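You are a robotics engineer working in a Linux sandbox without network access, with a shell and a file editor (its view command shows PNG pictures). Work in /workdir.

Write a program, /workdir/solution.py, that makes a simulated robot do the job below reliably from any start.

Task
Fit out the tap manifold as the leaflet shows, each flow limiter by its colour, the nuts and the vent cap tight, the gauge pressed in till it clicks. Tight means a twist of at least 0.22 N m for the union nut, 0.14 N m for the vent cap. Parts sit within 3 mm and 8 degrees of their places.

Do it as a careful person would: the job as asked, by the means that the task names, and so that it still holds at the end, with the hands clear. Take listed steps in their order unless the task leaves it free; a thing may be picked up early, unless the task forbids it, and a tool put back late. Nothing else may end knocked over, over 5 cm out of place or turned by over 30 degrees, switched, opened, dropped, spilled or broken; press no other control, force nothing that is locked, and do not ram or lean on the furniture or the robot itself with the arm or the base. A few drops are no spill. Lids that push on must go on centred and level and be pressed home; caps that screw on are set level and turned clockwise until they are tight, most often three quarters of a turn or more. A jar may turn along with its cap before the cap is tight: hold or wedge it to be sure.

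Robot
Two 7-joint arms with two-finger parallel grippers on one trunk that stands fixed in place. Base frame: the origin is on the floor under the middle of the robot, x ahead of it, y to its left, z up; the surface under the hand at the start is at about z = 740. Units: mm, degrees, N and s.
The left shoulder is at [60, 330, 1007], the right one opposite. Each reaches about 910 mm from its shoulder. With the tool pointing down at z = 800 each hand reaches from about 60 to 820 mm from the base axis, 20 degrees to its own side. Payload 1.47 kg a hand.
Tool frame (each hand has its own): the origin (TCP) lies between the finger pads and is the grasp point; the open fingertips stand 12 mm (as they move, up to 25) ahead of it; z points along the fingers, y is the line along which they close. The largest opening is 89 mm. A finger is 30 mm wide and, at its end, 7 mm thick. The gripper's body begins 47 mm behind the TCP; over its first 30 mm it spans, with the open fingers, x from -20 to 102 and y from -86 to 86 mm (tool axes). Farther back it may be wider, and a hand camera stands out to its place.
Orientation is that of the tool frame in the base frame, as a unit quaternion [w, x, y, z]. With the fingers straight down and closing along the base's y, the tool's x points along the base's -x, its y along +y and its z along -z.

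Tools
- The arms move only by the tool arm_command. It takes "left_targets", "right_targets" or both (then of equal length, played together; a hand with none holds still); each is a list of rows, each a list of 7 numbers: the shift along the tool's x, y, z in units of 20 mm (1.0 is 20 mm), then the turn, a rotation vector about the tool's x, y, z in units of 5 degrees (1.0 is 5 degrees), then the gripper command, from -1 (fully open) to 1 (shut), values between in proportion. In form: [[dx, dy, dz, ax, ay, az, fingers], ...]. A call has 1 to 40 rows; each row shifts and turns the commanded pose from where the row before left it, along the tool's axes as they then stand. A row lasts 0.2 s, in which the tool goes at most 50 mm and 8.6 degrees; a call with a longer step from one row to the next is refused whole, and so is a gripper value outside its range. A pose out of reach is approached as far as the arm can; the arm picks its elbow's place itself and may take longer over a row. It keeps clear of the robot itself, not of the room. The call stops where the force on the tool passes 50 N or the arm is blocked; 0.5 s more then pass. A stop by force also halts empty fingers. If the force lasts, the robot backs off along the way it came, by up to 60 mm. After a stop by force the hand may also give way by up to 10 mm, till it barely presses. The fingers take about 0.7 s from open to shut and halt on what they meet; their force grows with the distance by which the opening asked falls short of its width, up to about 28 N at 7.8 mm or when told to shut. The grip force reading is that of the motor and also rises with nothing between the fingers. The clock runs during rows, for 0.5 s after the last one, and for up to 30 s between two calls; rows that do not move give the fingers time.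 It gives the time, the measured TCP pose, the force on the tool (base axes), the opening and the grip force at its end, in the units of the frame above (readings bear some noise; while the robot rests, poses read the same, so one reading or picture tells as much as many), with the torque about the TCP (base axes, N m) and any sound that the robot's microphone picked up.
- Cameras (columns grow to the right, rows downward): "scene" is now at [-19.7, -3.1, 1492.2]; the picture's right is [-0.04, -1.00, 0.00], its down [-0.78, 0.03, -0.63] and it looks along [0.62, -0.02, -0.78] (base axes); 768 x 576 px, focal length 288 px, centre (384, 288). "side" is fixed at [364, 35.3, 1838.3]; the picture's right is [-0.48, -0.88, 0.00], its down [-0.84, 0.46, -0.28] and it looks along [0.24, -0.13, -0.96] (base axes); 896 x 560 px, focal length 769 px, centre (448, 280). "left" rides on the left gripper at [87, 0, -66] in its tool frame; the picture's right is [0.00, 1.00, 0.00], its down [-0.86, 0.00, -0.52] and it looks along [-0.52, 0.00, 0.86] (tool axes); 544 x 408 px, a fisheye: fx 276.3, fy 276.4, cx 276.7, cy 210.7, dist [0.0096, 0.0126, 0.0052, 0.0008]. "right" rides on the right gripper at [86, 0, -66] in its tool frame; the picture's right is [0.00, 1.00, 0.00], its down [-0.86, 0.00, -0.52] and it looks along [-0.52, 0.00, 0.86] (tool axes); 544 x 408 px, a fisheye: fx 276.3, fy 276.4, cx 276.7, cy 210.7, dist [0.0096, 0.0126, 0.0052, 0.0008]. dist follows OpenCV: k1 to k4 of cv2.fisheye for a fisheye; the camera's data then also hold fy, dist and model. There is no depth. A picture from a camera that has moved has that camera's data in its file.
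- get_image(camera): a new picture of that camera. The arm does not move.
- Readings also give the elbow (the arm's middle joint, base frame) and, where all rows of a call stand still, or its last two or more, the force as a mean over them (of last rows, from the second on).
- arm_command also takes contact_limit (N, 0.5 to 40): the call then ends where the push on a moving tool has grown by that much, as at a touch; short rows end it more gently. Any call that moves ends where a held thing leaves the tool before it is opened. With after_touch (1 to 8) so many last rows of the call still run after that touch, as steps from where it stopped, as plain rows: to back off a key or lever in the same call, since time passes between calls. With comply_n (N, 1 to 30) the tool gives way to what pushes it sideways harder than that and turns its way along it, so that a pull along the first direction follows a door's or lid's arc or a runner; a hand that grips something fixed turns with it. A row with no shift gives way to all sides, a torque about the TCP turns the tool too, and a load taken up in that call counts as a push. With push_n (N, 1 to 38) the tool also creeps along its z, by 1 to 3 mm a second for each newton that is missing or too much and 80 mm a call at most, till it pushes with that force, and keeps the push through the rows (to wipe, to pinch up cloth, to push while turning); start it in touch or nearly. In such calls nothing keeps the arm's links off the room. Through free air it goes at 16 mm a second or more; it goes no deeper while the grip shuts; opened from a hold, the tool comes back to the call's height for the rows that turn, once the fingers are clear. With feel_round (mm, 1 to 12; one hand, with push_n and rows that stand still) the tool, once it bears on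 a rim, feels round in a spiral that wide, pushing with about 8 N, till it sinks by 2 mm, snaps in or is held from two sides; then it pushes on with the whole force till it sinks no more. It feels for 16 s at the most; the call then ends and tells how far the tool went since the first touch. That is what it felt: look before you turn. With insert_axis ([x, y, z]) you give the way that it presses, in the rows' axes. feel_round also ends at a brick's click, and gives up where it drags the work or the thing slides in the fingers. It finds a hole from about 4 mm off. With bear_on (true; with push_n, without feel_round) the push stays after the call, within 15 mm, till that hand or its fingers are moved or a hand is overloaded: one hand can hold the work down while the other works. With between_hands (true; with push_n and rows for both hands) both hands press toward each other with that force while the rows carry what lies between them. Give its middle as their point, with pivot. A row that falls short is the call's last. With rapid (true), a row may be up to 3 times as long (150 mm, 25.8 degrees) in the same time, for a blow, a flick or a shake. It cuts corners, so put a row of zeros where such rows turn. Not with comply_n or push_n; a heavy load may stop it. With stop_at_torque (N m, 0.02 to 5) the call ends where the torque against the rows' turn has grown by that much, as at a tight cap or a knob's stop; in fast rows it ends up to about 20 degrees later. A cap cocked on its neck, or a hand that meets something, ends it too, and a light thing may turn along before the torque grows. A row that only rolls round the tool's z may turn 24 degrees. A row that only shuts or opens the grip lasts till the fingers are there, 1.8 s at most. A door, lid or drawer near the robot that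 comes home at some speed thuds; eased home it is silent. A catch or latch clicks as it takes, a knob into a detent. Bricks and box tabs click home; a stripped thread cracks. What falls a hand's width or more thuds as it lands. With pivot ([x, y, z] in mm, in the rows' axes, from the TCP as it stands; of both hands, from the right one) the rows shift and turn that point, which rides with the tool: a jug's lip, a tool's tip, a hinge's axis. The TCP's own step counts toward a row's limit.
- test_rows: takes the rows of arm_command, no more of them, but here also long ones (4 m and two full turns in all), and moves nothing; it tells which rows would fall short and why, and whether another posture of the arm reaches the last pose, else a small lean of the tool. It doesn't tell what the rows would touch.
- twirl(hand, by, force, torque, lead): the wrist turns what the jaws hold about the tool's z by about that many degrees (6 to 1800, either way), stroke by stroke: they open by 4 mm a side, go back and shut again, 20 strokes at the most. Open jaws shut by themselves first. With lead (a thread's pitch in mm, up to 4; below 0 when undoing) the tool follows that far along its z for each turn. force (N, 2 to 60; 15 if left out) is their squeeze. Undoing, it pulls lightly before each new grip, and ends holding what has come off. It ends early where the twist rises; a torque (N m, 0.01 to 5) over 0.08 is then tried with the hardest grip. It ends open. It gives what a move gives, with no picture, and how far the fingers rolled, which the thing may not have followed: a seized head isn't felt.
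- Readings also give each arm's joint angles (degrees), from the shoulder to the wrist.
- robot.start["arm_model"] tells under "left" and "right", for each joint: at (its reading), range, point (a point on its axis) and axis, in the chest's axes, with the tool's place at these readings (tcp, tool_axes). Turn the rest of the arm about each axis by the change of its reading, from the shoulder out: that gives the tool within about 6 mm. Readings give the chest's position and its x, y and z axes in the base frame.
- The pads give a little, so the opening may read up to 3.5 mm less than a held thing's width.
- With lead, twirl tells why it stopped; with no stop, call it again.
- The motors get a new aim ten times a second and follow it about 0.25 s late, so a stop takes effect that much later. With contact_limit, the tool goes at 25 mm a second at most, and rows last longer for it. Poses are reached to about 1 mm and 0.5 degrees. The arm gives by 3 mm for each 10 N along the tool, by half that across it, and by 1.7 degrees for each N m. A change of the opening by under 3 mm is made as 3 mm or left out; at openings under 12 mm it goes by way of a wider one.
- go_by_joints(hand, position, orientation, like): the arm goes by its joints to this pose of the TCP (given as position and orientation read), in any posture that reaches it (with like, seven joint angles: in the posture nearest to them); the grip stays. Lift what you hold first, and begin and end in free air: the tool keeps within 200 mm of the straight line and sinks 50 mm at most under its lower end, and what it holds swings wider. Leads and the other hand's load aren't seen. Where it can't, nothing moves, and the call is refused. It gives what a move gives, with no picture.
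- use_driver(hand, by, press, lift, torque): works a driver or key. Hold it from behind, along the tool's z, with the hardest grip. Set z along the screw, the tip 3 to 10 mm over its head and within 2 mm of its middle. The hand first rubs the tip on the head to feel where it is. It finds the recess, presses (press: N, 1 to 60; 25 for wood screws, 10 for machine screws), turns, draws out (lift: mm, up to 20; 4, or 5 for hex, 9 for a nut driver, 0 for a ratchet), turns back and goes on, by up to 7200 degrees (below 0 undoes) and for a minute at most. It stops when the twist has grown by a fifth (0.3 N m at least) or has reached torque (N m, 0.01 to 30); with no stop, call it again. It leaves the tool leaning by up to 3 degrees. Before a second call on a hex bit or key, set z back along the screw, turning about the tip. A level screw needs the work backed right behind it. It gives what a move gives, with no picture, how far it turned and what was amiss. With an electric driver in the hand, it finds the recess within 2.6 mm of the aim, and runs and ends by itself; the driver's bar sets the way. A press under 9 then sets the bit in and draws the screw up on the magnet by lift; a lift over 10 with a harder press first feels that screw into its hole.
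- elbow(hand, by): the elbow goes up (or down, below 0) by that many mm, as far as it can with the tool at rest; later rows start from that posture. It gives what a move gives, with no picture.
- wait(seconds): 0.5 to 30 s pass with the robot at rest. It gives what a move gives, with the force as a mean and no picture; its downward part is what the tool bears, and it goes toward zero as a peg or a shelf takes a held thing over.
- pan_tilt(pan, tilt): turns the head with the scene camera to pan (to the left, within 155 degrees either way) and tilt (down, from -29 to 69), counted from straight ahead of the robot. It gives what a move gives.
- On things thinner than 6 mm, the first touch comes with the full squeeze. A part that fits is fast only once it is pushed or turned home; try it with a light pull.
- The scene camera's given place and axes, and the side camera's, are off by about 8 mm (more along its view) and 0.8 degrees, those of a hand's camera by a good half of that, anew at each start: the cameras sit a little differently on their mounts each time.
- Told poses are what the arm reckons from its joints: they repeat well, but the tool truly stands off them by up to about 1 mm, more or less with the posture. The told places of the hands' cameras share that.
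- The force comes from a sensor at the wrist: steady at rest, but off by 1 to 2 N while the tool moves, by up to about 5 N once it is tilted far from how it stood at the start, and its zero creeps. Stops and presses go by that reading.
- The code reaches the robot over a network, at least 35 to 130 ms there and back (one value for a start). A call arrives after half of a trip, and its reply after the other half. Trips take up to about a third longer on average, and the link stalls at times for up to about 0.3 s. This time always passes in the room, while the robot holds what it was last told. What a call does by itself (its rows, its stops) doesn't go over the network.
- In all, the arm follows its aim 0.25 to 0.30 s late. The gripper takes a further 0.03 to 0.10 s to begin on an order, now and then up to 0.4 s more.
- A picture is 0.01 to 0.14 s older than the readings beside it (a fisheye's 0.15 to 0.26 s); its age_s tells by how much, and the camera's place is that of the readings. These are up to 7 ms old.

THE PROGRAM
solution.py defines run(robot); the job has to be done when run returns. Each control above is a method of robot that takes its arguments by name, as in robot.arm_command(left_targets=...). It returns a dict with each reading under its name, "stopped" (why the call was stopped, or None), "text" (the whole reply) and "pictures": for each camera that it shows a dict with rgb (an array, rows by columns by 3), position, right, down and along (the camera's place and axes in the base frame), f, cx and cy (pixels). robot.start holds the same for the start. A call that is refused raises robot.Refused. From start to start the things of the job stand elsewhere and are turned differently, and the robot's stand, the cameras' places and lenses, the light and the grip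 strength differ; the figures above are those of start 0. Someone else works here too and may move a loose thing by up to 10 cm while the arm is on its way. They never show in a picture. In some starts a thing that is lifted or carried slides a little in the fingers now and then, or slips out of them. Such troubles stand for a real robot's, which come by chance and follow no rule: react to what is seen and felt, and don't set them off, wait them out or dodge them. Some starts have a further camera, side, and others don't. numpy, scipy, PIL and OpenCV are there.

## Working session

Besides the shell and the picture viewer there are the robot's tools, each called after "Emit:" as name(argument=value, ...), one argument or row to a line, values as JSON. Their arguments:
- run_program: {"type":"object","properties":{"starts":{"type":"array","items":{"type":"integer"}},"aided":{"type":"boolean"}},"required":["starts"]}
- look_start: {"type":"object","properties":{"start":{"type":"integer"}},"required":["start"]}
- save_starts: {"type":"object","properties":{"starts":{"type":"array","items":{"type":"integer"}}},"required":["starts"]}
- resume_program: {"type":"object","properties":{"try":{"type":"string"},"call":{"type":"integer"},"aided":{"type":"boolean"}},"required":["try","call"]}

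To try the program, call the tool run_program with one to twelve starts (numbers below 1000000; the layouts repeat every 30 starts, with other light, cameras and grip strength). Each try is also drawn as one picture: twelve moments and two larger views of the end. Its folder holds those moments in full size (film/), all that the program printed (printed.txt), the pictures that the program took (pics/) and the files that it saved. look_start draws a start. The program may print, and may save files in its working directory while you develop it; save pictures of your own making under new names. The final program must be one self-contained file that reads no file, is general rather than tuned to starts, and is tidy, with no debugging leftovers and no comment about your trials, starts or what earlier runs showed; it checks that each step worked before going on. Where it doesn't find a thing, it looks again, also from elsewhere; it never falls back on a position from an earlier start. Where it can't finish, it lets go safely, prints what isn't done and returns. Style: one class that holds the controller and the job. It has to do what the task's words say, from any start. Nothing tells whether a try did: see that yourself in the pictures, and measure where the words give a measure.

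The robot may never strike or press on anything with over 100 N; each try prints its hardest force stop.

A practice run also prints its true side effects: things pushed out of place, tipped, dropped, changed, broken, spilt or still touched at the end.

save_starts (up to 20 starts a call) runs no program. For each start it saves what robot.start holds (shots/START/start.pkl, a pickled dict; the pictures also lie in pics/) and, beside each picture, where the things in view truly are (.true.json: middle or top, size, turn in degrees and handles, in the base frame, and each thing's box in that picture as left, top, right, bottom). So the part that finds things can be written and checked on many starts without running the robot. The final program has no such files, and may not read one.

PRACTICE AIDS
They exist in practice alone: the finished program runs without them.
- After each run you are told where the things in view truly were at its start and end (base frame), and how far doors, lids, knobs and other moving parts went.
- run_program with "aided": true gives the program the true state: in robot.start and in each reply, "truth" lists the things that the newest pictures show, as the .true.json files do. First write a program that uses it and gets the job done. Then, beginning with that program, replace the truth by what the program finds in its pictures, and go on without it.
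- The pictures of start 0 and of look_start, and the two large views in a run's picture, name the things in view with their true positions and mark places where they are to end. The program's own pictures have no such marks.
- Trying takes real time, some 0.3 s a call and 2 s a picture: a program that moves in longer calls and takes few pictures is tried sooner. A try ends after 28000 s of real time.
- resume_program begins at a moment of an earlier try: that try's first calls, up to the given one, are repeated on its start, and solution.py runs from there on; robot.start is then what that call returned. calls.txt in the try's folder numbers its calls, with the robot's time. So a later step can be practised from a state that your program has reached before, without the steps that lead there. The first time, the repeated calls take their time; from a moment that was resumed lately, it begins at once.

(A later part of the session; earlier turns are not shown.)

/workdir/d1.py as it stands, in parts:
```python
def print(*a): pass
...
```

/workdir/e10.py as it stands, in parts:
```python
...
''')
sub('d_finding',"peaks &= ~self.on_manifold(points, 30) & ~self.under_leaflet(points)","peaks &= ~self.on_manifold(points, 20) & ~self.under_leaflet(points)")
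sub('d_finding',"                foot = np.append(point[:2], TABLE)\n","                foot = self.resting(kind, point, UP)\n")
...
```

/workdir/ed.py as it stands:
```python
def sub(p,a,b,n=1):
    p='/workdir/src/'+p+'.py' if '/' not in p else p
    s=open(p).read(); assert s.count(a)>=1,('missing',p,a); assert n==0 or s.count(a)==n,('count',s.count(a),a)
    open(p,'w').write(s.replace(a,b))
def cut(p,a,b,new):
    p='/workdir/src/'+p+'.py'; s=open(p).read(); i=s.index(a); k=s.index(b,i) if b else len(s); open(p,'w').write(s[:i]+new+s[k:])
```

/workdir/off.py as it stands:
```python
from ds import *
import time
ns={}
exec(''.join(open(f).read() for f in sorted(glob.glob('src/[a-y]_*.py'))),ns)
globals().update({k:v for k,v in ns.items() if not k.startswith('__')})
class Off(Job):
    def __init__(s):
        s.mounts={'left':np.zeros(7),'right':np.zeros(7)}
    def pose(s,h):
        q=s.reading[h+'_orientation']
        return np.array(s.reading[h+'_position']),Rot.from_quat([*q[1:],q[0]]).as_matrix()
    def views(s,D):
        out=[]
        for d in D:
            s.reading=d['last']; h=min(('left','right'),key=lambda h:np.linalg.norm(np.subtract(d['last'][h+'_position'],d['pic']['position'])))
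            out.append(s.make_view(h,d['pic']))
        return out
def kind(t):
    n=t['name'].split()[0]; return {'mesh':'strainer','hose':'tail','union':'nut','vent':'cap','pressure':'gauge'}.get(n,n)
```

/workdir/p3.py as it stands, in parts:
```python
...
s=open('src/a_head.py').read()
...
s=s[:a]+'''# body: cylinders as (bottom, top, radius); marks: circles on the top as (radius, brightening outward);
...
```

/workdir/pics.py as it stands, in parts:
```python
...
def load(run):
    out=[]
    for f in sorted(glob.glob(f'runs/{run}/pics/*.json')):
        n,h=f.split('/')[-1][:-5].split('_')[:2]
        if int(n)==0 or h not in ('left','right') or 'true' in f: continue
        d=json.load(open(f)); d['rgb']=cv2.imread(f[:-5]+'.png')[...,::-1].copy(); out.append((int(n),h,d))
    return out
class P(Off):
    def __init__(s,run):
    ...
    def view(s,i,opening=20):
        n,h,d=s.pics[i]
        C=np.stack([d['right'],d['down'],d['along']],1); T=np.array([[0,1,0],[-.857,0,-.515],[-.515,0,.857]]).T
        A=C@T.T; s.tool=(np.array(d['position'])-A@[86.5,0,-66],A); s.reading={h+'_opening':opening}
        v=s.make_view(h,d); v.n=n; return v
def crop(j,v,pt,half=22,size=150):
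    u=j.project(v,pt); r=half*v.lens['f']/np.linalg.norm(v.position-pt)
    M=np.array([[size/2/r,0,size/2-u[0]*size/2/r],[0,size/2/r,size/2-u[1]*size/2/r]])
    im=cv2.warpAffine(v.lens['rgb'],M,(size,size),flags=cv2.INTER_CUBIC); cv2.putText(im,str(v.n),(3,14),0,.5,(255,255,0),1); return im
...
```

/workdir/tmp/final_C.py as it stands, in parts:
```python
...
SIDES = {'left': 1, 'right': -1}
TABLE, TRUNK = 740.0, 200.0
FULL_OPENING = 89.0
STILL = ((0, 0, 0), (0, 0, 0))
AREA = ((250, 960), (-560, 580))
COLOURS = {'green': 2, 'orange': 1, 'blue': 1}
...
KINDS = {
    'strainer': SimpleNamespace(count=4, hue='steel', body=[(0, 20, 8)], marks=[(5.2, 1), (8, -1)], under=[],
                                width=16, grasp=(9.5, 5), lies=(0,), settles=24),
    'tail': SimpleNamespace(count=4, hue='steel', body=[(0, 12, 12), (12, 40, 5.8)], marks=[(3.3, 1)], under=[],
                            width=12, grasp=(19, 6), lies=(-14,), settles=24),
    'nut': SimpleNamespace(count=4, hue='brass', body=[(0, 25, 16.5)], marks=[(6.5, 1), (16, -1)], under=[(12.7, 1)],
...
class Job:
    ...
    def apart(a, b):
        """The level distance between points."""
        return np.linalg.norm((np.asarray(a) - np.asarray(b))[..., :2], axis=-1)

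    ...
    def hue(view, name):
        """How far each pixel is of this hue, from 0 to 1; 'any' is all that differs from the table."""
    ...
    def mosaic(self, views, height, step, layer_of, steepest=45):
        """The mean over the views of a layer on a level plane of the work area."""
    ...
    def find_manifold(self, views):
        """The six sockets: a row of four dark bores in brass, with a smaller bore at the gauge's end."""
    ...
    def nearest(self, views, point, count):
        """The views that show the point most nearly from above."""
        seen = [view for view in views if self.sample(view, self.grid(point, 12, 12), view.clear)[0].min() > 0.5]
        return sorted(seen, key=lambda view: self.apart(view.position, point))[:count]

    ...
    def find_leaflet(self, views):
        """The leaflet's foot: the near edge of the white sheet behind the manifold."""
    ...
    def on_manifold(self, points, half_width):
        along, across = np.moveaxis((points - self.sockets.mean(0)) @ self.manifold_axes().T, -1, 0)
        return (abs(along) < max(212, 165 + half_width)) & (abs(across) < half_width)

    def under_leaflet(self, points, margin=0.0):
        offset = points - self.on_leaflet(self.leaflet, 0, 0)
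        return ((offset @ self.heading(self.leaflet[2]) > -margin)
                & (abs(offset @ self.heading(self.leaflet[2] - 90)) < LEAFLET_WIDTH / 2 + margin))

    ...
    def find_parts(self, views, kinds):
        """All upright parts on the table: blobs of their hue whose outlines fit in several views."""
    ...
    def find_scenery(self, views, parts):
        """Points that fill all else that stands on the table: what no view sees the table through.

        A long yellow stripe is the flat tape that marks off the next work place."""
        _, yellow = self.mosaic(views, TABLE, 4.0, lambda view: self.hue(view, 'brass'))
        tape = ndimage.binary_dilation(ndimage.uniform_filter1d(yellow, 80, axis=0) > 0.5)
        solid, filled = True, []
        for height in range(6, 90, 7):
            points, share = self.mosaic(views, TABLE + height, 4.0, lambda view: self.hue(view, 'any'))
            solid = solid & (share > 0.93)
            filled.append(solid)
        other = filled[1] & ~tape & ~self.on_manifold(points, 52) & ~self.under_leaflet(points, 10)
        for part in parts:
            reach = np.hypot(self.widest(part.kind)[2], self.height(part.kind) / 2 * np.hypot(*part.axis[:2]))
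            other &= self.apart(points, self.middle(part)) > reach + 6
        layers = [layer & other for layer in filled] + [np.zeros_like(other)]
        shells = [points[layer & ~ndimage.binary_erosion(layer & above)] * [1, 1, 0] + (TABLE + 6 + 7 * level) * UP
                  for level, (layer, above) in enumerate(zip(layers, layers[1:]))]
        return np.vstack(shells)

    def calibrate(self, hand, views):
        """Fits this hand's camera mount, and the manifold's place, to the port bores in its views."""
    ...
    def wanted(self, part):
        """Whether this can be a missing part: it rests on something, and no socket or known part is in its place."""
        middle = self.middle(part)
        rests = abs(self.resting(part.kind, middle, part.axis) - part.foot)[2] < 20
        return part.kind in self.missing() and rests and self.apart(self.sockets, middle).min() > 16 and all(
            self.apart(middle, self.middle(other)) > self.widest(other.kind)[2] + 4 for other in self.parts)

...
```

View /workdir/tmp/s.png

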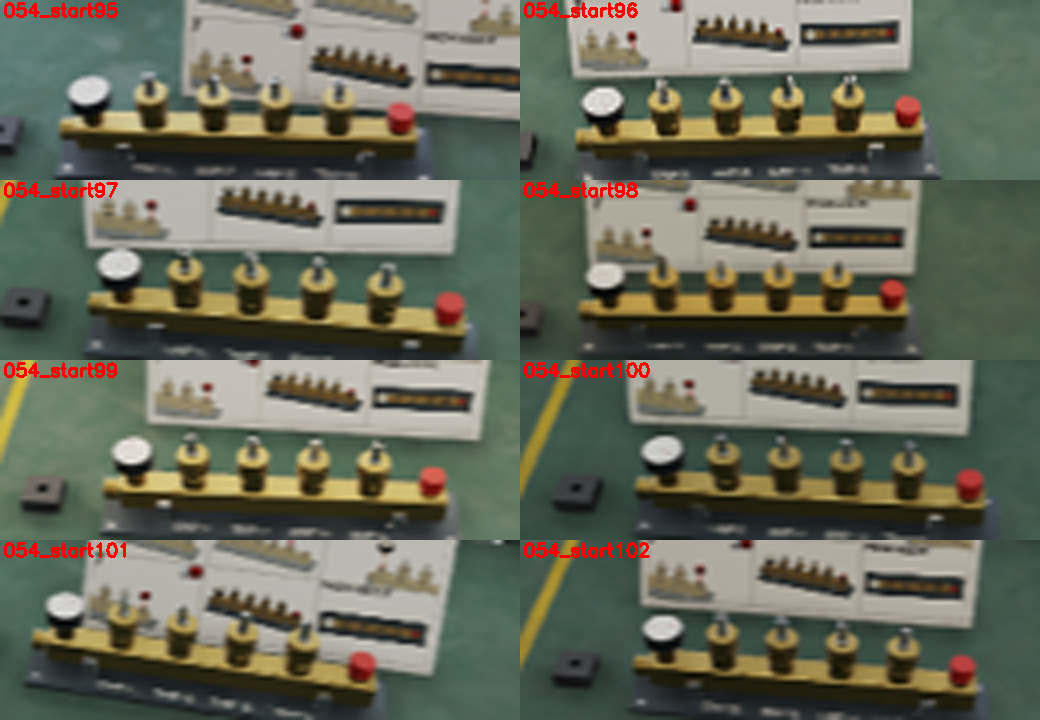

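Emit:
run_program(
  starts=[103,104,105,106,107,108,109,110],
  aided=false,
)

```text
start 103: the program ran to its end; ended at 1383 s after 833 calls; force stops 0; side effects: none; picture: runs/055_start103/film.png
truly, at the start (base frame, mm): mesh strainer middle [518.0, 123.0, 750.0], turned -151.0 degrees; green flow limiter middle [383.0, 18.0, 748.0], turned -16.0 degrees; hose tail middle [765.0, 289.0, 760.0], turned 123.0 degrees; mesh strainer middle [507.0, 398.0, 750.0], turned -10.0 degrees; orange flow limiter middle [462.0, -109.0, 748.0], turned 45.0 degrees; hose tail middle [410.0, 213.0, 760.0], turned -90.0 degrees; mesh strainer middle [577.0, -8.0, 750.0], turned -12.0 degrees; blue flow limiter middle [516.0, -140.0, 748.0], turned -80.0 degrees; hose tail middle [619.0, 83.0, 760.0], turned 72.0 degrees; mesh strainer middle [748.0, 129.0, 750.0], turned 1.0 degrees; green flow limiter middle [508.0, -248.0, 748.0], turned 66.0 degrees; hose tail middle [521.0, 333.0, 760.0], turned 36.0 degrees; union nut middle [596.0, -57.0, 752.0], turned 79.0 degrees; union nut middle [592.0, -128.0, 752.0], turned -99.0 degrees; union nut middle [695.0, -192.0, 752.0], turned -64.0 degrees; union nut middle [615.0, -285.0, 752.0], turned -96.0 degrees
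truly, at the end (base frame, mm): mesh strainer middle [686.0, 27.0, 801.0], turned -158.0 degrees; green flow limiter middle [686.0, 160.0, 819.0], turned 16.0 degrees; hose tail middle [685.0, 94.0, 838.0], turned 104.0 degrees; mesh strainer middle [686.0, 159.0, 801.0], turned -26.0 degrees; orange flow limiter middle [685.0, 93.0, 819.0], turned 75.0 degrees; hose tail middle [686.0, 27.0, 838.0], turned -117.0 degrees; mesh strainer middle [686.0, -39.0, 801.0], turned -3.0 degrees; hose tail middle [686.0, -39.0, 838.0], turned 53.0 degrees; mesh strainer middle [686.0, 93.0, 801.0], turned -19.0 degrees; hose tail middle [685.0, 160.0, 838.0], turned 18.0 degrees; union nut middle [686.0, 159.0, 821.0], turned 78.0 degrees; union nut middle [686.0, 93.0, 821.0], turned -121.0 degrees; union nut middle [686.0, 27.0, 821.0], turned -95.0 degrees; union nut middle [686.0, -39.0, 821.0], turned -97.0 degrees; pressure gauge middle [686.0, 225.0, 813.0], turned 138.0 degrees; vent cap middle [686.0, -105.0, 807.0], turned -24.0 degrees
The manifold is fitted out.

start 104: the program ran to its end; ended at 1568 s after 1000 calls; force stops 0; side effects: none; picture: runs/055_start104/film.png
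truly, at the start (base frame, mm): mesh strainer middle [559.0, -83.0, 750.0], turned 110.0 degrees; green flow limiter middle [467.0, -230.0, 748.0], turned -160.0 degrees; hose tail middle [558.0, 155.0, 760.0], turned 95.0 degrees; mesh strainer middle [456.0, 100.0, 750.0], turned -93.0 degrees; orange flow limiter middle [415.0, -262.0, 748.0], turned 110.0 degrees; hose tail middle [557.0, -21.0, 760.0], turned 38.0 degrees; mesh strainer middle [784.0, 136.0, 750.0], turned -56.0 degrees; blue flow limiter middle [710.0, -362.0, 748.0], turned 171.0 degrees; hose tail middle [496.0, -129.0, 760.0], turned 30.0 degrees; mesh strainer middle [510.0, 252.0, 750.0], turned -100.0 degrees; green flow limiter middle [505.0, -283.0, 748.0], turned 54.0 degrees; hose tail middle [585.0, 93.0, 760.0], turned -116.0 degrees; union nut middle [602.0, -134.0, 752.0], turned 100.0 degrees; union nut middle [598.0, -215.0, 752.0], turned 70.0 degrees; union nut middle [540.0, -351.0, 752.0], turned -102.0 degrees; union nut middle [641.0, -420.0, 752.0], turned -53.0 degrees
truly, at the end (base frame, mm): mesh strainer middle [686.0, -189.0, 801.0], turned 84.0 degrees; green flow limiter middle [686.0, 9.0, 819.0], turned -132.0 degrees; hose tail middle [686.0, 10.0, 838.0], turned 87.0 degrees; mesh strainer middle [687.0, -123.0, 801.0], turned -127.0 degrees; orange flow limiter middle [686.0, -57.0, 819.0], turned 135.0 degrees; hose tail middle [686.0, -124.0, 838.0], turned 26.0 degrees; mesh strainer middle [686.0, -57.0, 801.0], turned -69.0 degrees; blue flow limiter middle [686.0, -123.0, 819.0], turned -169.0 degrees; hose tail middle [685.0, -189.0, 838.0], turned 22.0 degrees; mesh strainer middle [687.0, 9.0, 801.0], turned -121.0 degrees; green flow limiter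 middle [685.0, -189.0, 819.0], turned 63.0 degrees; hose tail middle [685.0, -57.0, 838.0], turned -125.0 degrees; union nut middle [686.0, 9.0, 821.0], turned 74.0 degrees; union nut middle [686.0, -57.0, 821.0], turned 86.0 degrees; union nut middle [686.0, -123.0, 821.0], turned -99.0 degrees; union nut middle [686.0, -189.0, 821.0], turned -63.0 degrees
Setback: the gauge slipped in the fingers
The manifold is fitted out.

start 105: the program ran to its end; ended at 1494 s after 1063 calls; force stops 0; side effects: none; picture: runs/055_start105/film.png
truly, at the start (base frame, mm): mesh strainer middle [558.0, 212.0, 750.0], turned 108.0 degrees; green flow limiter middle [425.0, -104.0, 748.0], turned 76.0 degrees; hose tail middle [595.0, 96.0, 760.0], turned -98.0 degrees; mesh strainer middle [595.0, 284.0, 750.0], turned -143.0 degrees; orange flow limiter middle [464.0, -293.0, 748.0], turned -176.0 degrees; hose tail middle [492.0, 102.0, 760.0], turned -177.0 degrees; mesh strainer middle [606.0, 185.0, 750.0], turned 141.0 degrees; blue flow limiter middle [563.0, -144.0, 748.0], turned -111.0 degrees; hose tail middle [426.0, -16.0, 760.0], turned 56.0 degrees; mesh strainer middle [588.0, 13.0, 750.0], turned -83.0 degrees; green flow limiter middle [659.0, -231.0, 748.0], turned -81.0 degrees; hose tail middle [485.0, 297.0, 760.0], turned 89.0 degrees; union nut middle [577.0, -80.0, 752.0], turned -80.0 degrees; union nut middle [513.0, -66.0, 752.0], turned 79.0 degrees; union nut middle [580.0, -259.0, 752.0], turned -178.0 degrees; union nut middle [655.0, -314.0, 752.0], turned -131.0 degrees
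truly, at the end (base frame, mm): mesh strainer middle [685.0, 43.0, 801.0], turned 93.0 degrees; green flow limiter middle [686.0, 109.0, 819.0], turned -111.0 degrees; hose tail middle [685.0, -23.0, 838.0], turned -111.0 degrees; mesh strainer middle [686.0, 109.0, 801.0], turned -163.0 degrees; orange flow limiter middle [686.0, 43.0, 819.0], turned -161.0 degrees; hose tail middle [685.0, 43.0, 838.0], turned 170.0 degrees; mesh strainer middle [687.0, -23.0, 801.0], turned 128.0 degrees; blue flow limiter middle [686.0, -23.0, 819.0], turned -103.0 degrees; hose tail middle [686.0, -89.0, 838.0], turned 31.0 degrees; mesh strainer middle [686.0, -89.0, 801.0], turned -90.0 degrees; green flow limiter middle [686.0, -89.0, 819.0], turned -70.0 degrees; hose tail middle [685.0, 109.0, 838.0], turned 75.0 degrees; union nut middle [686.0, 43.0, 821.0], turned -118.0 degrees; union nut middle [208.0, 189.0, 756.0], turned -38.0 degrees; union nut middle [686.0, -23.0, 821.0], turned -166.0 degrees; union nut middle [686.0, -89.0, 821.0], turned -134.0 degrees
Setback: the green slipped in the fingers
Setback: the nut slipped in the fingers
Not done: nut at tap 1, gauge at the gauge port, cap at the vent

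start 106: the program ran to its end; ended at 1994 s after 1280 calls; force stops 0; side effects: none; picture: runs/055_start106/film.png
truly, at the start (base frame, mm): mesh strainer middle [488.0, 173.0, 750.0], turned -73.0 degrees; green flow limiter middle [516.0, -164.0, 748.0], turned -77.0 degrees; hose tail middle [500.0, -27.0, 760.0], turned 117.0 degrees; mesh strainer middle [487.0, 24.0, 750.0], turned 172.0 degrees; orange flow limiter middle [422.0, -382.0, 748.0], turned -131.0 degrees; hose tail middle [600.0, 39.0, 760.0], turned 11.0 degrees; mesh strainer middle [568.0, 210.0, 750.0], turned 11.0 degrees; blue flow limiter middle [469.0, -187.0, 748.0], turned -52.0 degrees; hose tail middle [628.0, -101.0, 760.0], turned 47.0 degrees; mesh strainer middle [768.0, -28.0, 750.0], turned 126.0 degrees; green flow limiter middle [498.0, -343.0, 748.0], turned -168.0 degrees; hose tail middle [637.0, 244.0, 760.0], turned 32.0 degrees; union nut middle [574.0, -115.0, 752.0], turned -70.0 degrees; union nut middle [574.0, -224.0, 752.0], turned -88.0 degrees; union nut middle [512.0, -271.0, 752.0], turned -80.0 degrees; union nut middle [608.0, -409.0, 752.0], turned -15.0 degrees
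truly, at the end (base frame, mm): mesh strainer middle [686.0, -57.0, 801.0], turned -90.0 degrees; green flow limiter middle [686.0, 9.0, 819.0], turned -83.0 degrees; hose tail middle [686.0, -189.0, 838.0], turned 94.0 degrees; mesh strainer middle [686.0, -122.0, 801.0], turned 162.0 degrees; orange flow limiter middle [686.0, -57.0, 819.0], turned -99.0 degrees; hose tail middle [685.0, -123.0, 838.0], turned -28.0 degrees; mesh strainer middle [686.0, 9.0, 801.0], turned -11.0 degrees; blue flow limiter middle [686.0, -123.0, 819.0], turned -55.0 degrees; hose tail middle [686.0, -57.0, 838.0], turned -90.0 degrees; mesh strainer middle [686.0, -189.0, 801.0], turned 116.0 degrees; green flow limiter middle [686.0, -189.0, 819.0], turned -154.0 degrees; hose tail middle [686.0, 9.0, 838.0], turned 11.0 degrees; union nut middle [686.0, 9.0, 821.0], turned -47.0 degrees; union nut middle [686.0, -57.0, 821.0], turned -64.0 degrees; union nut middle [686.0, -123.0, 821.0], turned -81.0 degrees; union nut middle [686.0, -189.0, 821.0], turned 2.0 degrees
Setback: the green slipped in the fingers
Setback: the tail slipped in the fingers
Setback: the fingers did not get hold of the tail
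Setback: the nut slipped in the fingers
The manifold is fitted out.

start 107: the program ran to its end; ended at 1346 s after 835 calls; force stops 0; side effects: none; picture: runs/055_start107/film.png
truly, at the start (base frame, mm): mesh strainer middle [525.0, 170.0, 750.0], turned 96.0 degrees; green flow limiter middle [511.0, -75.0, 748.0], turned 29.0 degrees; hose tail middle [544.0, 253.0, 760.0], turned 48.0 degrees; mesh strainer middle [615.0, 289.0, 750.0], turned -105.0 degrees; orange flow limiter middle [474.0, -321.0, 748.0], turned 116.0 degrees; hose tail middle [556.0, -52.0, 760.0], turned 55.0 degrees; mesh strainer middle [590.0, 231.0, 750.0], turned -67.0 degrees; blue flow limiter middle [622.0, -311.0, 748.0], turned -45.0 degrees; hose tail middle [806.0, 148.0, 760.0], turned 135.0 degrees; mesh strainer middle [555.0, 137.0, 750.0], turned 81.0 degrees; green flow limiter middle [441.0, -189.0, 748.0], turned 87.0 degrees; hose tail middle [443.0, -73.0, 760.0], turned -170.0 degrees; union nut middle [571.0, -166.0, 752.0], turned -82.0 degrees; union nut middle [598.0, -223.0, 752.0], turned -86.0 degrees; union nut middle [551.0, -279.0, 752.0], turned 114.0 degrees; union nut middle [669.0, -371.0, 752.0], turned 18.0 degrees
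truly, at the end (base frame, mm): mesh strainer middle [686.0, -73.0, 801.0], turned 59.0 degrees; green flow limiter middle [686.0, 59.0, 819.0], turned 49.0 degrees; hose tail middle [686.0, 59.0, 838.0], turned 33.0 degrees; mesh strainer middle [686.0, 59.0, 801.0], turned -124.0 degrees; orange flow limiter middle [686.0, -6.0, 819.0], turned 143.0 degrees; hose tail middle [685.0, -73.0, 838.0], turned 57.0 degrees; mesh strainer middle [686.0, -7.0, 801.0], turned -91.0 degrees; blue flow limiter middle [686.0, -72.0, 819.0], turned -25.0 degrees; hose tail middle [686.0, -7.0, 838.0], turned 119.0 degrees; mesh strainer middle [686.0, -139.0, 801.0], turned 53.0 degrees; green flow limiter middle [686.0, -139.0, 819.0], turned 85.0 degrees; hose tail middle [686.0, -139.0, 838.0], turned 172.0 degrees; union nut middle [686.0, 59.0, 821.0], turned -72.0 degrees; union nut middle [686.0, -7.0, 821.0], turned -81.0 degrees; union nut middle [686.0, -73.0, 821.0], turned 118.0 degrees; union nut middle [686.0, -139.0, 821.0], turned 19.0 degrees
The manifold is fitted out.

start 108: the program ran to its end; ended at 1322 s after 841 calls; force stops 0; side effects: none; picture: runs/055_start108/film.png
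truly, at the start (base frame, mm): mesh strainer middle [598.0, 147.0, 750.0], turned -128.0 degrees; green flow limiter middle [529.0, -98.0, 748.0], turned -89.0 degrees; hose tail middle [505.0, 365.0, 760.0], turned -152.0 degrees; mesh strainer middle [422.0, 433.0, 750.0], turned 173.0 degrees; orange flow limiter middle [413.0, -186.0, 748.0], turned -64.0 degrees; hose tail middle [788.0, 267.0, 760.0], turned -63.0 degrees; mesh strainer middle [473.0, 118.0, 750.0], turned 97.0 degrees; blue flow limiter middle [521.0, 22.0, 748.0], turned 8.0 degrees; hose tail middle [529.0, 100.0, 760.0], turned -162.0 degrees; mesh strainer middle [631.0, 473.0, 750.0], turned 7.0 degrees; green flow limiter middle [550.0, -192.0, 748.0], turned -124.0 degrees; hose tail middle [824.0, 467.0, 760.0], turned 55.0 degrees; union nut middle [583.0, 13.0, 752.0], turned -70.0 degrees; union nut middle [589.0, -69.0, 752.0], turned 126.0 degrees; union nut middle [598.0, -168.0, 752.0], turned -115.0 degrees; union nut middle [591.0, -329.0, 752.0], turned -116.0 degrees
truly, at the end (base frame, mm): mesh strainer middle [686.0, 78.0, 801.0], turned -125.0 degrees; green flow limiter middle [685.0, 209.0, 819.0], turned -57.0 degrees; hose tail middle [685.0, 143.0, 838.0], turned -173.0 degrees; hose tail middle [685.0, 78.0, 838.0], turned -80.0 degrees; mesh strainer middle [686.0, 11.0, 801.0], turned 92.0 degrees; blue flow limiter middle [685.0, 77.0, 819.0], turned 19.0 degrees; hose tail middle [685.0, 11.0, 838.0], turned -165.0 degrees; mesh strainer middle [686.0, 209.0, 801.0], turned -57.0 degrees; green flow limiter middle [686.0, 11.0, 819.0], turned -111.0 degrees; hose tail middle [685.0, 209.0, 838.0], turned 33.0 degrees; union nut middle [686.0, 209.0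, 821.0], turned -82.0 degrees; union nut middle [686.0, 143.0, 821.0], turned 135.0 degrees; union nut middle [686.0, 77.0, 821.0], turned -134.0 degrees; union nut middle [686.0, 11.0, 821.0], turned -98.0 degrees; pressure gauge middle [686.0, 275.0, 813.0], turned 88.0 degrees; vent cap middle [686.0, -55.0, 807.0], turned 48.0 degrees
The manifold is fitted out.

start 109: the program ran to its end; ended at 1364 s after 830 calls; force stops 0; side effects: none; picture: runs/055_start109/film.png
truly, at the start (base frame, mm): mesh strainer middle [572.0, 109.0, 750.0], turned 42.0 degrees; green flow limiter middle [545.0, -186.0, 748.0], turned -1.0 degrees; hose tail middle [775.0, 402.0, 760.0], turned 68.0 degrees; mesh strainer middle [643.0, 391.0, 750.0], turned 62.0 degrees; orange flow limiter middle [580.0, -260.0, 748.0], turned -139.0 degrees; hose tail middle [451.0, 308.0, 760.0], turned 97.0 degrees; mesh strainer middle [510.0, 456.0, 750.0], turned 91.0 degrees; blue flow limiter middle [526.0, -22.0, 748.0], turned 122.0 degrees; hose tail middle [806.0, 70.0, 760.0], turned 124.0 degrees; mesh strainer middle [796.0, 196.0, 750.0], turned 55.0 degrees; green flow limiter middle [523.0, -101.0, 748.0], turned 80.0 degrees; hose tail middle [411.0, 78.0, 760.0], turned 165.0 degrees; union nut middle [471.0, 44.0, 752.0], turned 32.0 degrees; union nut middle [572.0, -16.0, 752.0], turned -95.0 degrees; union nut middle [728.0, -135.0, 752.0], turned -82.0 degrees; union nut middle [609.0, -202.0, 752.0], turned 101.0 degrees
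truly, at the end (base frame, mm): mesh strainer middle [686.0, 12.0, 801.0], turned 54.0 degrees; green flow limiter middle [686.0, 11.0, 819.0], turned 19.0 degrees; hose tail middle [686.0, 209.0, 838.0], turned 49.0 degrees; mesh strainer middle [686.0, 144.0, 801.0], turned 54.0 degrees; orange flow limiter middle [686.0, 143.0, 819.0], turned -112.0 degrees; hose tail middle [686.0, 143.0, 838.0], turned 79.0 degrees; mesh strainer middle [686.0, 209.0, 801.0], turned 54.0 degrees; blue flow limiter middle [685.0, 77.0, 819.0], turned 133.0 degrees; hose tail middle [685.0, 11.0, 838.0], turned 118.0 degrees; mesh strainer middle [686.0, 78.0, 801.0], turned 57.0 degrees; green flow limiter middle [685.0, 209.0, 819.0], turned 113.0 degrees; hose tail middle [685.0, 77.0, 838.0], turned 178.0 degrees; union nut middle [686.0, 209.0, 821.0], turned 50.0 degrees; union nut middle [686.0, 143.0, 821.0], turned -92.0 degrees; union nut middle [686.0, 77.0, 821.0], turned -101.0 degrees; union nut middle [686.0, 11.0, 821.0], turned 74.0 degrees
The manifold is fitted out.

start 110: the program ran to its end; ended at 1676 s after 1076 calls; force stops 0; side effects: none; picture: runs/055_start110/film.png
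truly, at the start (base frame, mm): mesh strainer middle [820.0, 247.0, 750.0], turned -82.0 degrees; green flow limiter middle [485.0, -81.0, 748.0], turned 171.0 degrees; hose tail middle [532.0, 82.0, 760.0], turned 150.0 degrees; mesh strainer middle [473.0, 346.0, 750.0], turned -147.0 degrees; orange flow limiter middle [408.0, -276.0, 748.0], turned 34.0 degrees; hose tail middle [535.0, 271.0, 760.0], turned 67.0 degrees; mesh strainer middle [566.0, -45.0, 750.0], turned 43.0 degrees; blue flow limiter middle [384.0, -50.0, 748.0], turned 39.0 degrees; hose tail middle [564.0, 218.0, 760.0], turned -47.0 degrees; mesh strainer middle [791.0, 200.0, 750.0], turned -140.0 degrees; green flow limiter middle [496.0, -269.0, 748.0], turned 63.0 degrees; hose tail middle [589.0, 123.0, 760.0], turned -113.0 degrees; union nut middle [598.0, 11.0, 752.0], turned 27.0 degrees; union nut middle [529.0, 9.0, 752.0], turned 143.0 degrees; union nut middle [534.0, -123.0, 752.0], turned -121.0 degrees; union nut middle [585.0, -207.0, 752.0], turned 101.0 degrees
truly, at the end (base frame, mm): mesh strainer middle [686.0, 94.0, 801.0], turned -90.0 degrees; green flow limiter middle [686.0, 160.0, 819.0], turned -163.0 degrees; hose tail middle [686.0, -38.0, 838.0], turned 129.0 degrees; mesh strainer middle [686.0, 159.0, 801.0], turned 161.0 degrees; orange flow limiter middle [686.0, 94.0, 819.0], turned 74.0 degrees; hose tail middle [686.0, 160.0, 838.0], turned 60.0 degrees; mesh strainer middle [686.0, -39.0, 801.0], turned 24.0 degrees; blue flow limiter middle [686.0, 27.0, 819.0], turned 63.0 degrees; hose tail middle [686.0, 93.0, 838.0], turned -56.0 degrees; mesh strainer middle [686.0, 27.0, 801.0], turned -89.0 degrees; green flow limiter middle [686.0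, -38.0, 819.0], turned 88.0 degrees; hose tail middle [686.0, 27.0, 838.0], turned -120.0 degrees; union nut middle [686.0, 159.0, 821.0], turned 44.0 degrees; union nut middle [686.0, 93.0, 821.0], turned 147.0 degrees; union nut middle [686.0, -39.0, 821.0], turned -131.0 degrees; union nut middle [686.0, 27.0, 821.0], turned -175.0 degrees
Setback: the fingers did not get hold of the strainer
Setback: the nut slipped in the fingers
The manifold is fitted out.
```

```bash
cd /workdir; cat > t31.py <<'P'
from pics import *
j=P('055_start105'); pt=np.array([208,189,756.])
idx=[i for i,(n,h,d) in enumerate(j.pics) if n>600]
rows=[]
for i in idx:
    v=j.view(i)
    if j.nearest([v],pt,1) and j.apart(v.position,pt)<260: rows.append(crop(j,v,pt,half=90,size=220))
print(len(rows)); rows=rows[:12]; rows+=[0*rows[0]]*(12-len(rows))
f=cv2.imread(sorted(glob.glob('runs/055_start105/film/*.png'))[-1])[...,::-1]; print(f.shape)
f=cv2.resize(f,(1320,int(1320*f.shape[0]/f.shape[1])))
cv2.imwrite('tmp/s.png',np.vstack([np.hstack(rows[:6]),np.hstack(rows[6:]),f[200:]])[...,::-1])
P
python t31.py
```

```text
5
(400, 640, 3)
```

View /workdir/tmp/s.png

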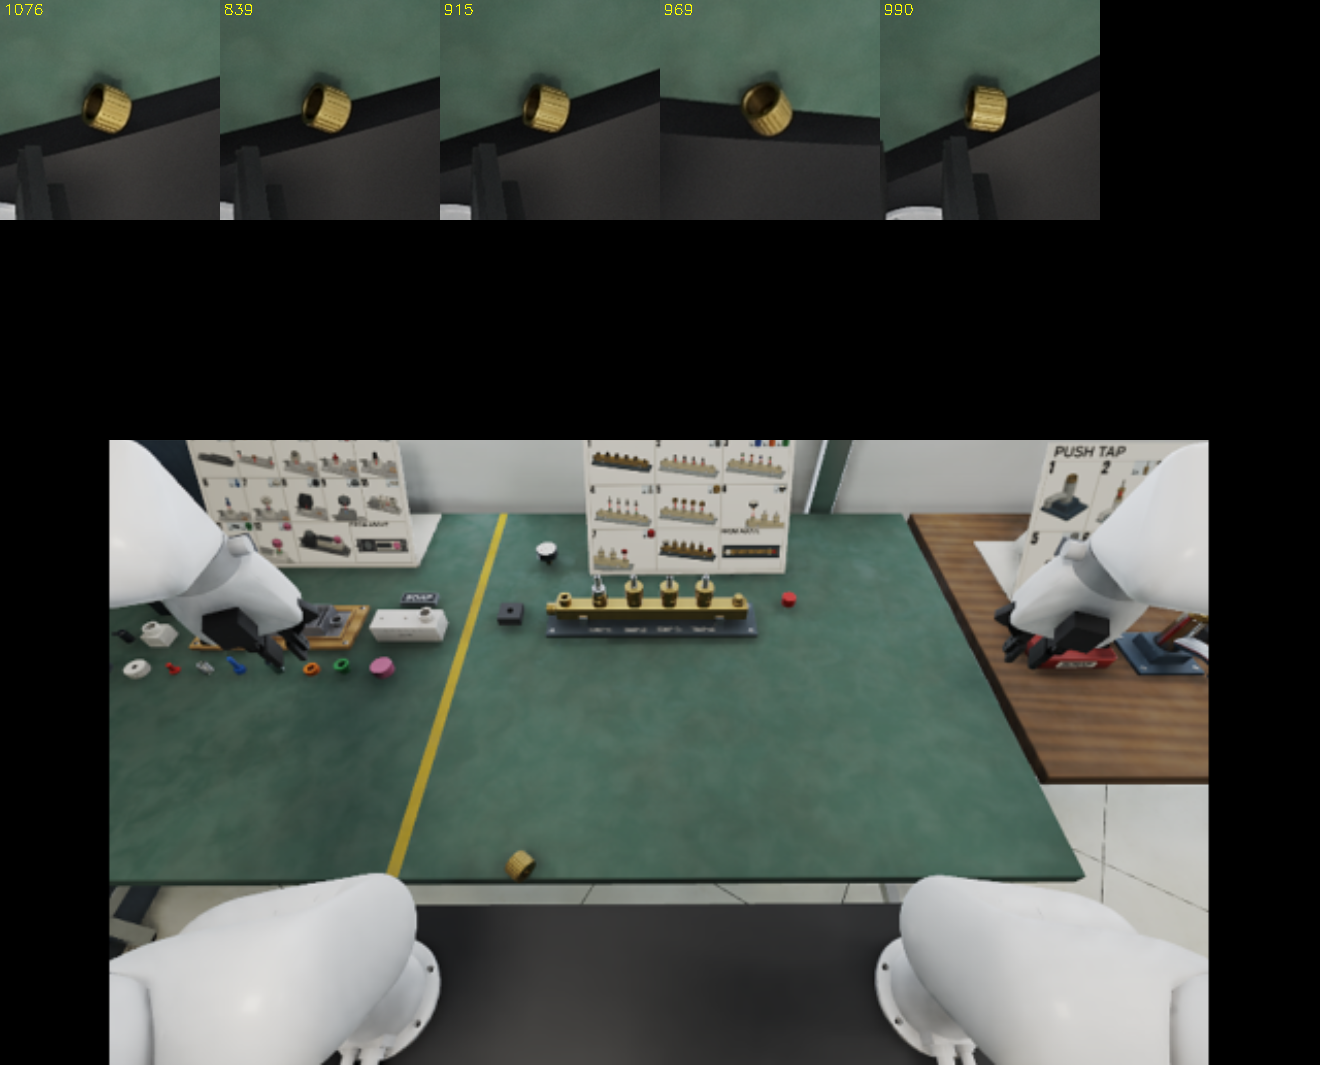

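```bash
cd /workdir && cat > t31.py <<'P'
from pics import *
ns['AREA']=((120,1060),(-800,800)); out=[]
for run,rng in (('055_start105',None),('055_start104',range(24))):
    j=P(run)
    if rng is None:
        k=[i for i,(n,h,d) in enumerate(j.pics) if n>800][0]; print([(i,n,h,d['position']) for i,(n,h,d) in enumerate(j.pics)][k-1:k+14]); rng=range(len(j.pics)-24,len(j.pics))
    V=[j.view(i) for i in rng]
    im=np.dstack([j.mosaic(V,740,2.0,lambda v:v.lens['rgb'][...,c].astype(np.float32))[1] for c in range(3)])[::-1,::-1].astype(np.uint8).copy()
    for x in (200,250,960): cv2.line(im,(0,(1060-x)//2),(20,(1060-x)//2),(255,0,0))
    for y in (-700,-560,580,700): cv2.line(im,((800-y)//2,0),((800-y)//2,470),(255,0,0))
    out.append(im)
cv2.imwrite('tmp/s.png',np.vstack(out)[...,::-1])
P
python t31.py
```

```text
[(25, 98, 'right', [681.0, -28.9, 949.4]), (26, 1002, 'left', [727.5, 27.1, 1020.4]), (27, 1006, 'right', [378.0, -377.7, 985.2]), (28, 1009, 'right', [458.8, -373.4, 999.7]), (29, 1012, 'right', [593.4, -370.3, 1010.5]), (30, 1015, 'right', [732.1, -367.5, 1020.9]), (31, 1018, 'right', [733.3, -198.5, 1021.2]), (32, 1021, 'right', [593.1, -190.8, 1010.8]), (33, 1025, 'right', [455.5, -178.5, 999.2]), (34, 1028, 'right', [367.0, -163.5, 985.7]), (35, 102, 'right', [689.0, -88.7, 951.0]), (36, 1031, 'right', [344.7, 21.1, 985.8]), (37, 1034, 'right', [440.7, 3.8, 1000.2]), (38, 1037, 'right', [586.5, -14.7, 1011.1]), (39, 1040, 'right', [729.4, -27.4, 1020.0])]
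```

View /workdir/tmp/s.png

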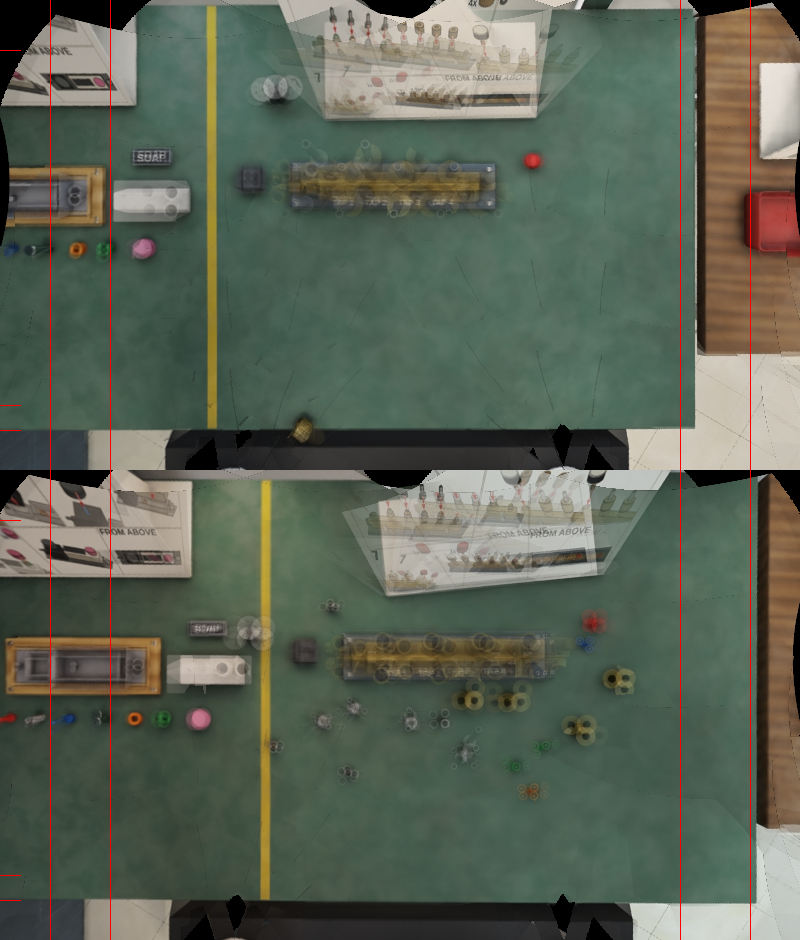

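Emit:
save_starts(
  starts=[105],
)

```text
shots/105: start.pkl, pics/000_scene.true.json, pics/000_right.true.json, pics/000_left.true.json, pics/000_side.true.json
```

```bash
cd /workdir && python - <<'P'
from ed import sub
sub('a_head',"TABLE, TRUNK = 740.0, 200.0","TABLE, TABLE_EDGE, TRUNK = 740.0, 200.0, 200.0")
sub('a_head',"AREA = ((250, 960), (-560, 580))","AREA = ((170, 960), (-700, 580))")
sub('d_finding',"""        other = filled[1] & ~tape & ~self.on_manifold(points, 52) & ~self.under_leaflet(points, 10)
""","""        other = filled[1] & ~tape & ~self.on_manifold(points, 52) & ~self.under_leaflet(points, 10)
        other &= points[..., 0] > TABLE_EDGE + 30
""")
sub('/workdir/pics.py',"    return out\n","    return sorted(out,key=lambda o:o[0])\n")
P
cat > t32.py <<'P'
from pics import *
from types import SimpleNamespace
def bearings(j,first=0):
    V=[j.view(i) for i in range(first,first+34)]; j.sockets=j.find_manifold(V[:24]); j.leaflet=j.find_leaflet(V[:24])
    for h in ('right','left'): j.calibrate(h,V)
    j.sockets=np.mean(list(j.own_sockets.values()),0); l=j.find_leaflet(V); j.leaflet=j.leaflet if l is None else l
    j.parts=[]; j.fitted=[[] for _ in range(6)]; j.rest_=[]
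    for p in j.find_parts(V,KINDS):
        if p.score>0.4 and j.wanted(p) and not j.on_manifold(p.foot,46): j.parts.append(p)
        else: j.rest_.append(p)
    j.scenery=j.find_scenery(V,j.parts); return V
if __name__=='__main__':
  for run in sys.argv[1:]:
    run=run.split('/')[-1]
    try:
        j=P(run); V=bearings(j)
    except Exception as e: print(run,'EXC',e); continue
    new=[p for p in j.parts+j.rest_ if p.foot[0]<250 or p.foot[1]<-560]
    pts,any_=j.mosaic(V[:24],740,4.0,lambda v:j.hue(v,'any')); col=any_[:,100:250].mean(1); edge=pts[np.argmax(col<0.5),0,0]
    print(run,len(j.parts),'min %.2f'%min(p.score for p in j.parts),'edge',edge,'scenery',len(j.scenery),'new:',[(p.kind,p.foot[:2].round().tolist(),round(float(p.score),2),any(p is q for q in j.parts)) for p in new][:3],flush=True)
P
(python t32.py runs/055_* runs/048_start12[0-3] > tmp/a.txt 2>&1 &); python t32.py runs/054_* runs/048_start12[4-7] > tmp/b.txt 2>&1; sleep 10; cat tmp/a.txt tmp/b.txt; tail -3 runs/055_start105/calls.txt
```

```text
055_start103 18 min 0.62 edge 198.0 scenery 15999 new: [('gauge', [213.0, 421.0], 0.4, False), ('gauge', [165.0, 424.0], 0.35, False), ('tail', [747.0, -693.0], 0.32, False)]
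055_start104 18 min 0.73 edge 198.0 scenery 9032 new: [('gauge', [217.0, 411.0], 0.35, False), ('gauge', [167.0, -433.0], 0.34, False), ('strainer', [192.0, 384.0], 0.27, False)]
055_start105 18 min 0.69 edge 202.0 scenery 14437 new: [('strainer', [345.0, -600.0], 0.32, False), ('gauge', [762.0, -699.0], 0.29, False), ('orange', [813.0, -700.0], 0.29, False)]
055_start106 18 min 0.68 edge 198.0 scenery 10396 new: [('gauge', [166.0, -435.0], 0.29, False), ('tail', [346.0, -700.0], 0.22, False), ('strainer', [190.0, -49.0], 0.22, False)]
055_start107 18 min 0.72 edge 198.0 scenery 13156 new: [('gauge', [215.0, 415.0], 0.37, False), ('tail', [343.0, -649.0], 0.24, False), ('gauge', [216.0, -415.0], 0.21, False)]
055_start108 18 min 0.52 edge 198.0 scenery 18281 new: [('gauge', [892.0, -613.0], 0.3, False), ('gauge', [761.0, -611.0], 0.3, False), ('orange', [811.0, -607.0], 0.27, False)]
055_start109 18 min 0.65 edge 198.0 scenery 18076 new: [('gauge', [891.0, -611.0], 0.29, False), ('orange', [812.0, -605.0], 0.29, False), ('gauge', [758.0, -611.0], 0.29, False)]
055_start110 18 min 0.73 edge 202.0 scenery 16593 new: [('tail', [746.0, -690.0], 0.32, False), ('gauge', [163.0, 435.0], 0.3, False), ('gauge', [891.0, -652.0], 0.29, False)]
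048_start120 18 min 0.65 edge 198.0 scenery 9446 new: [('gauge', [163.0, -433.0], 0.29, False), ('strainer', [193.0, -377.0], 0.27, False), ('tail', [187.0, 291.0], 0.26, False)]
048_start121 18 min 0.59 edge 198.0 scenery 14523 new: [('gauge', [212.0, 427.0], 0.41, False), ('gauge', [163.0, -433.0], 0.32, False), ('gauge', [894.0, -698.0], 0.29, False)]
048_start122 18 min 0.71 edge 198.0 scenery 14895 new: [('strainer', [344.0, -599.0], 0.33, False), ('orange', [217.0, 368.0], 0.3, False), ('gauge', [892.0, -700.0], 0.29, False)]
048_start123 18 min 0.64 edge 198.0 scenery 12955 new: [('gauge', [213.0, 418.0], 0.39, False), ('gauge', [163.0, -431.0], 0.33, False)]
054_start100 18 min 0.71 edge 198.0 scenery 18040 new: [('gauge', [892.0, -615.0], 0.31, False), ('orange', [810.0, -609.0], 0.3, False), ('tail', [748.0, -642.0], 0.29, False)]
054_start101 18 min 0.66 edge 254.0 scenery 22022 new: [('gauge', [163.0, 425.0], 0.33, False), ('strainer', [398.0, -597.0], 0.31, False), ('gauge', [938.0, -699.0], 0.3, False)]
054_start102 18 min 0.71 edge 254.0 scenery 24015 new: [('gauge', [937.0, -655.0], 0.3, False), ('gauge', [803.0, -657.0], 0.3, False), ('strainer', [798.0, -689.0], 0.29, False)]
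054_start95 18 min 0.66 edge 202.0 scenery 16466 new: [('gauge', [759.0, -654.0], 0.29, False), ('gauge', [890.0, -654.0], 0.29, False), ('tail', [188.0, 356.0], 0.28, False)]
054_start96 18 min 0.58 edge 198.0 scenery 14212 new: [('gauge', [212.0, 423.0], 0.41, False), ('gauge', [163.0, 425.0], 0.33, False), ('strainer', [344.0, -599.0], 0.31, False)]
054_start97 18 min 0.72 edge 202.0 scenery 16658 new: [('tail', [749.0, -689.0], 0.31, False), ('gauge', [760.0, -654.0], 0.3, False), ('gauge', [893.0, -654.0], 0.3, False)]
054_start98 18 min 0.72 edge 198.0 scenery 15004 new: [('gauge', [211.0, 430.0], 0.4, False), ('strainer', [344.0, -597.0], 0.34, False), ('tail', [185.0, -361.0], 0.3, False)]
054_start99 18 min 0.62 edge 198.0 scenery 14461 new: [('gauge', [214.0, 419.0], 0.4, False), ('gauge', [161.0, 425.0], 0.32, False), ('strainer', [344.0, -597.0], 0.3, False)]
048_start124 18 min 0.70 edge 198.0 scenery 16509 new: [('tail', [746.0, -690.0], 0.31, False), ('tail', [187.0, 357.0], 0.3, False), ('gauge', [892.0, -654.0], 0.29, False)]
048_start125 18 min 0.69 edge 202.0 scenery 16577 new: [('gauge', [164.0, 432.0], 0.39, False), ('gauge', [213.0, 426.0], 0.38, False), ('gauge', [167.0, -431.0], 0.33, False)]
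048_start126 18 min 0.57 edge 198.0 scenery 14556 new: [('gauge', [213.0, 421.0], 0.4, False), ('strainer', [344.0, -597.0], 0.32, False), ('gauge', [163.0, -433.0], 0.31, False)]
048_start127 18 min 0.62 edge 198.0 scenery 16421 new: [('gauge', [163.0, -436.0], 0.35, False), ('gauge', [890.0, -656.0], 0.29, False), ('tail', [745.0, -691.0], 0.29, False)]
1061 1486.6 s wait
1062 1486.7 s get_image
1063 1494.4 s arm_command
```

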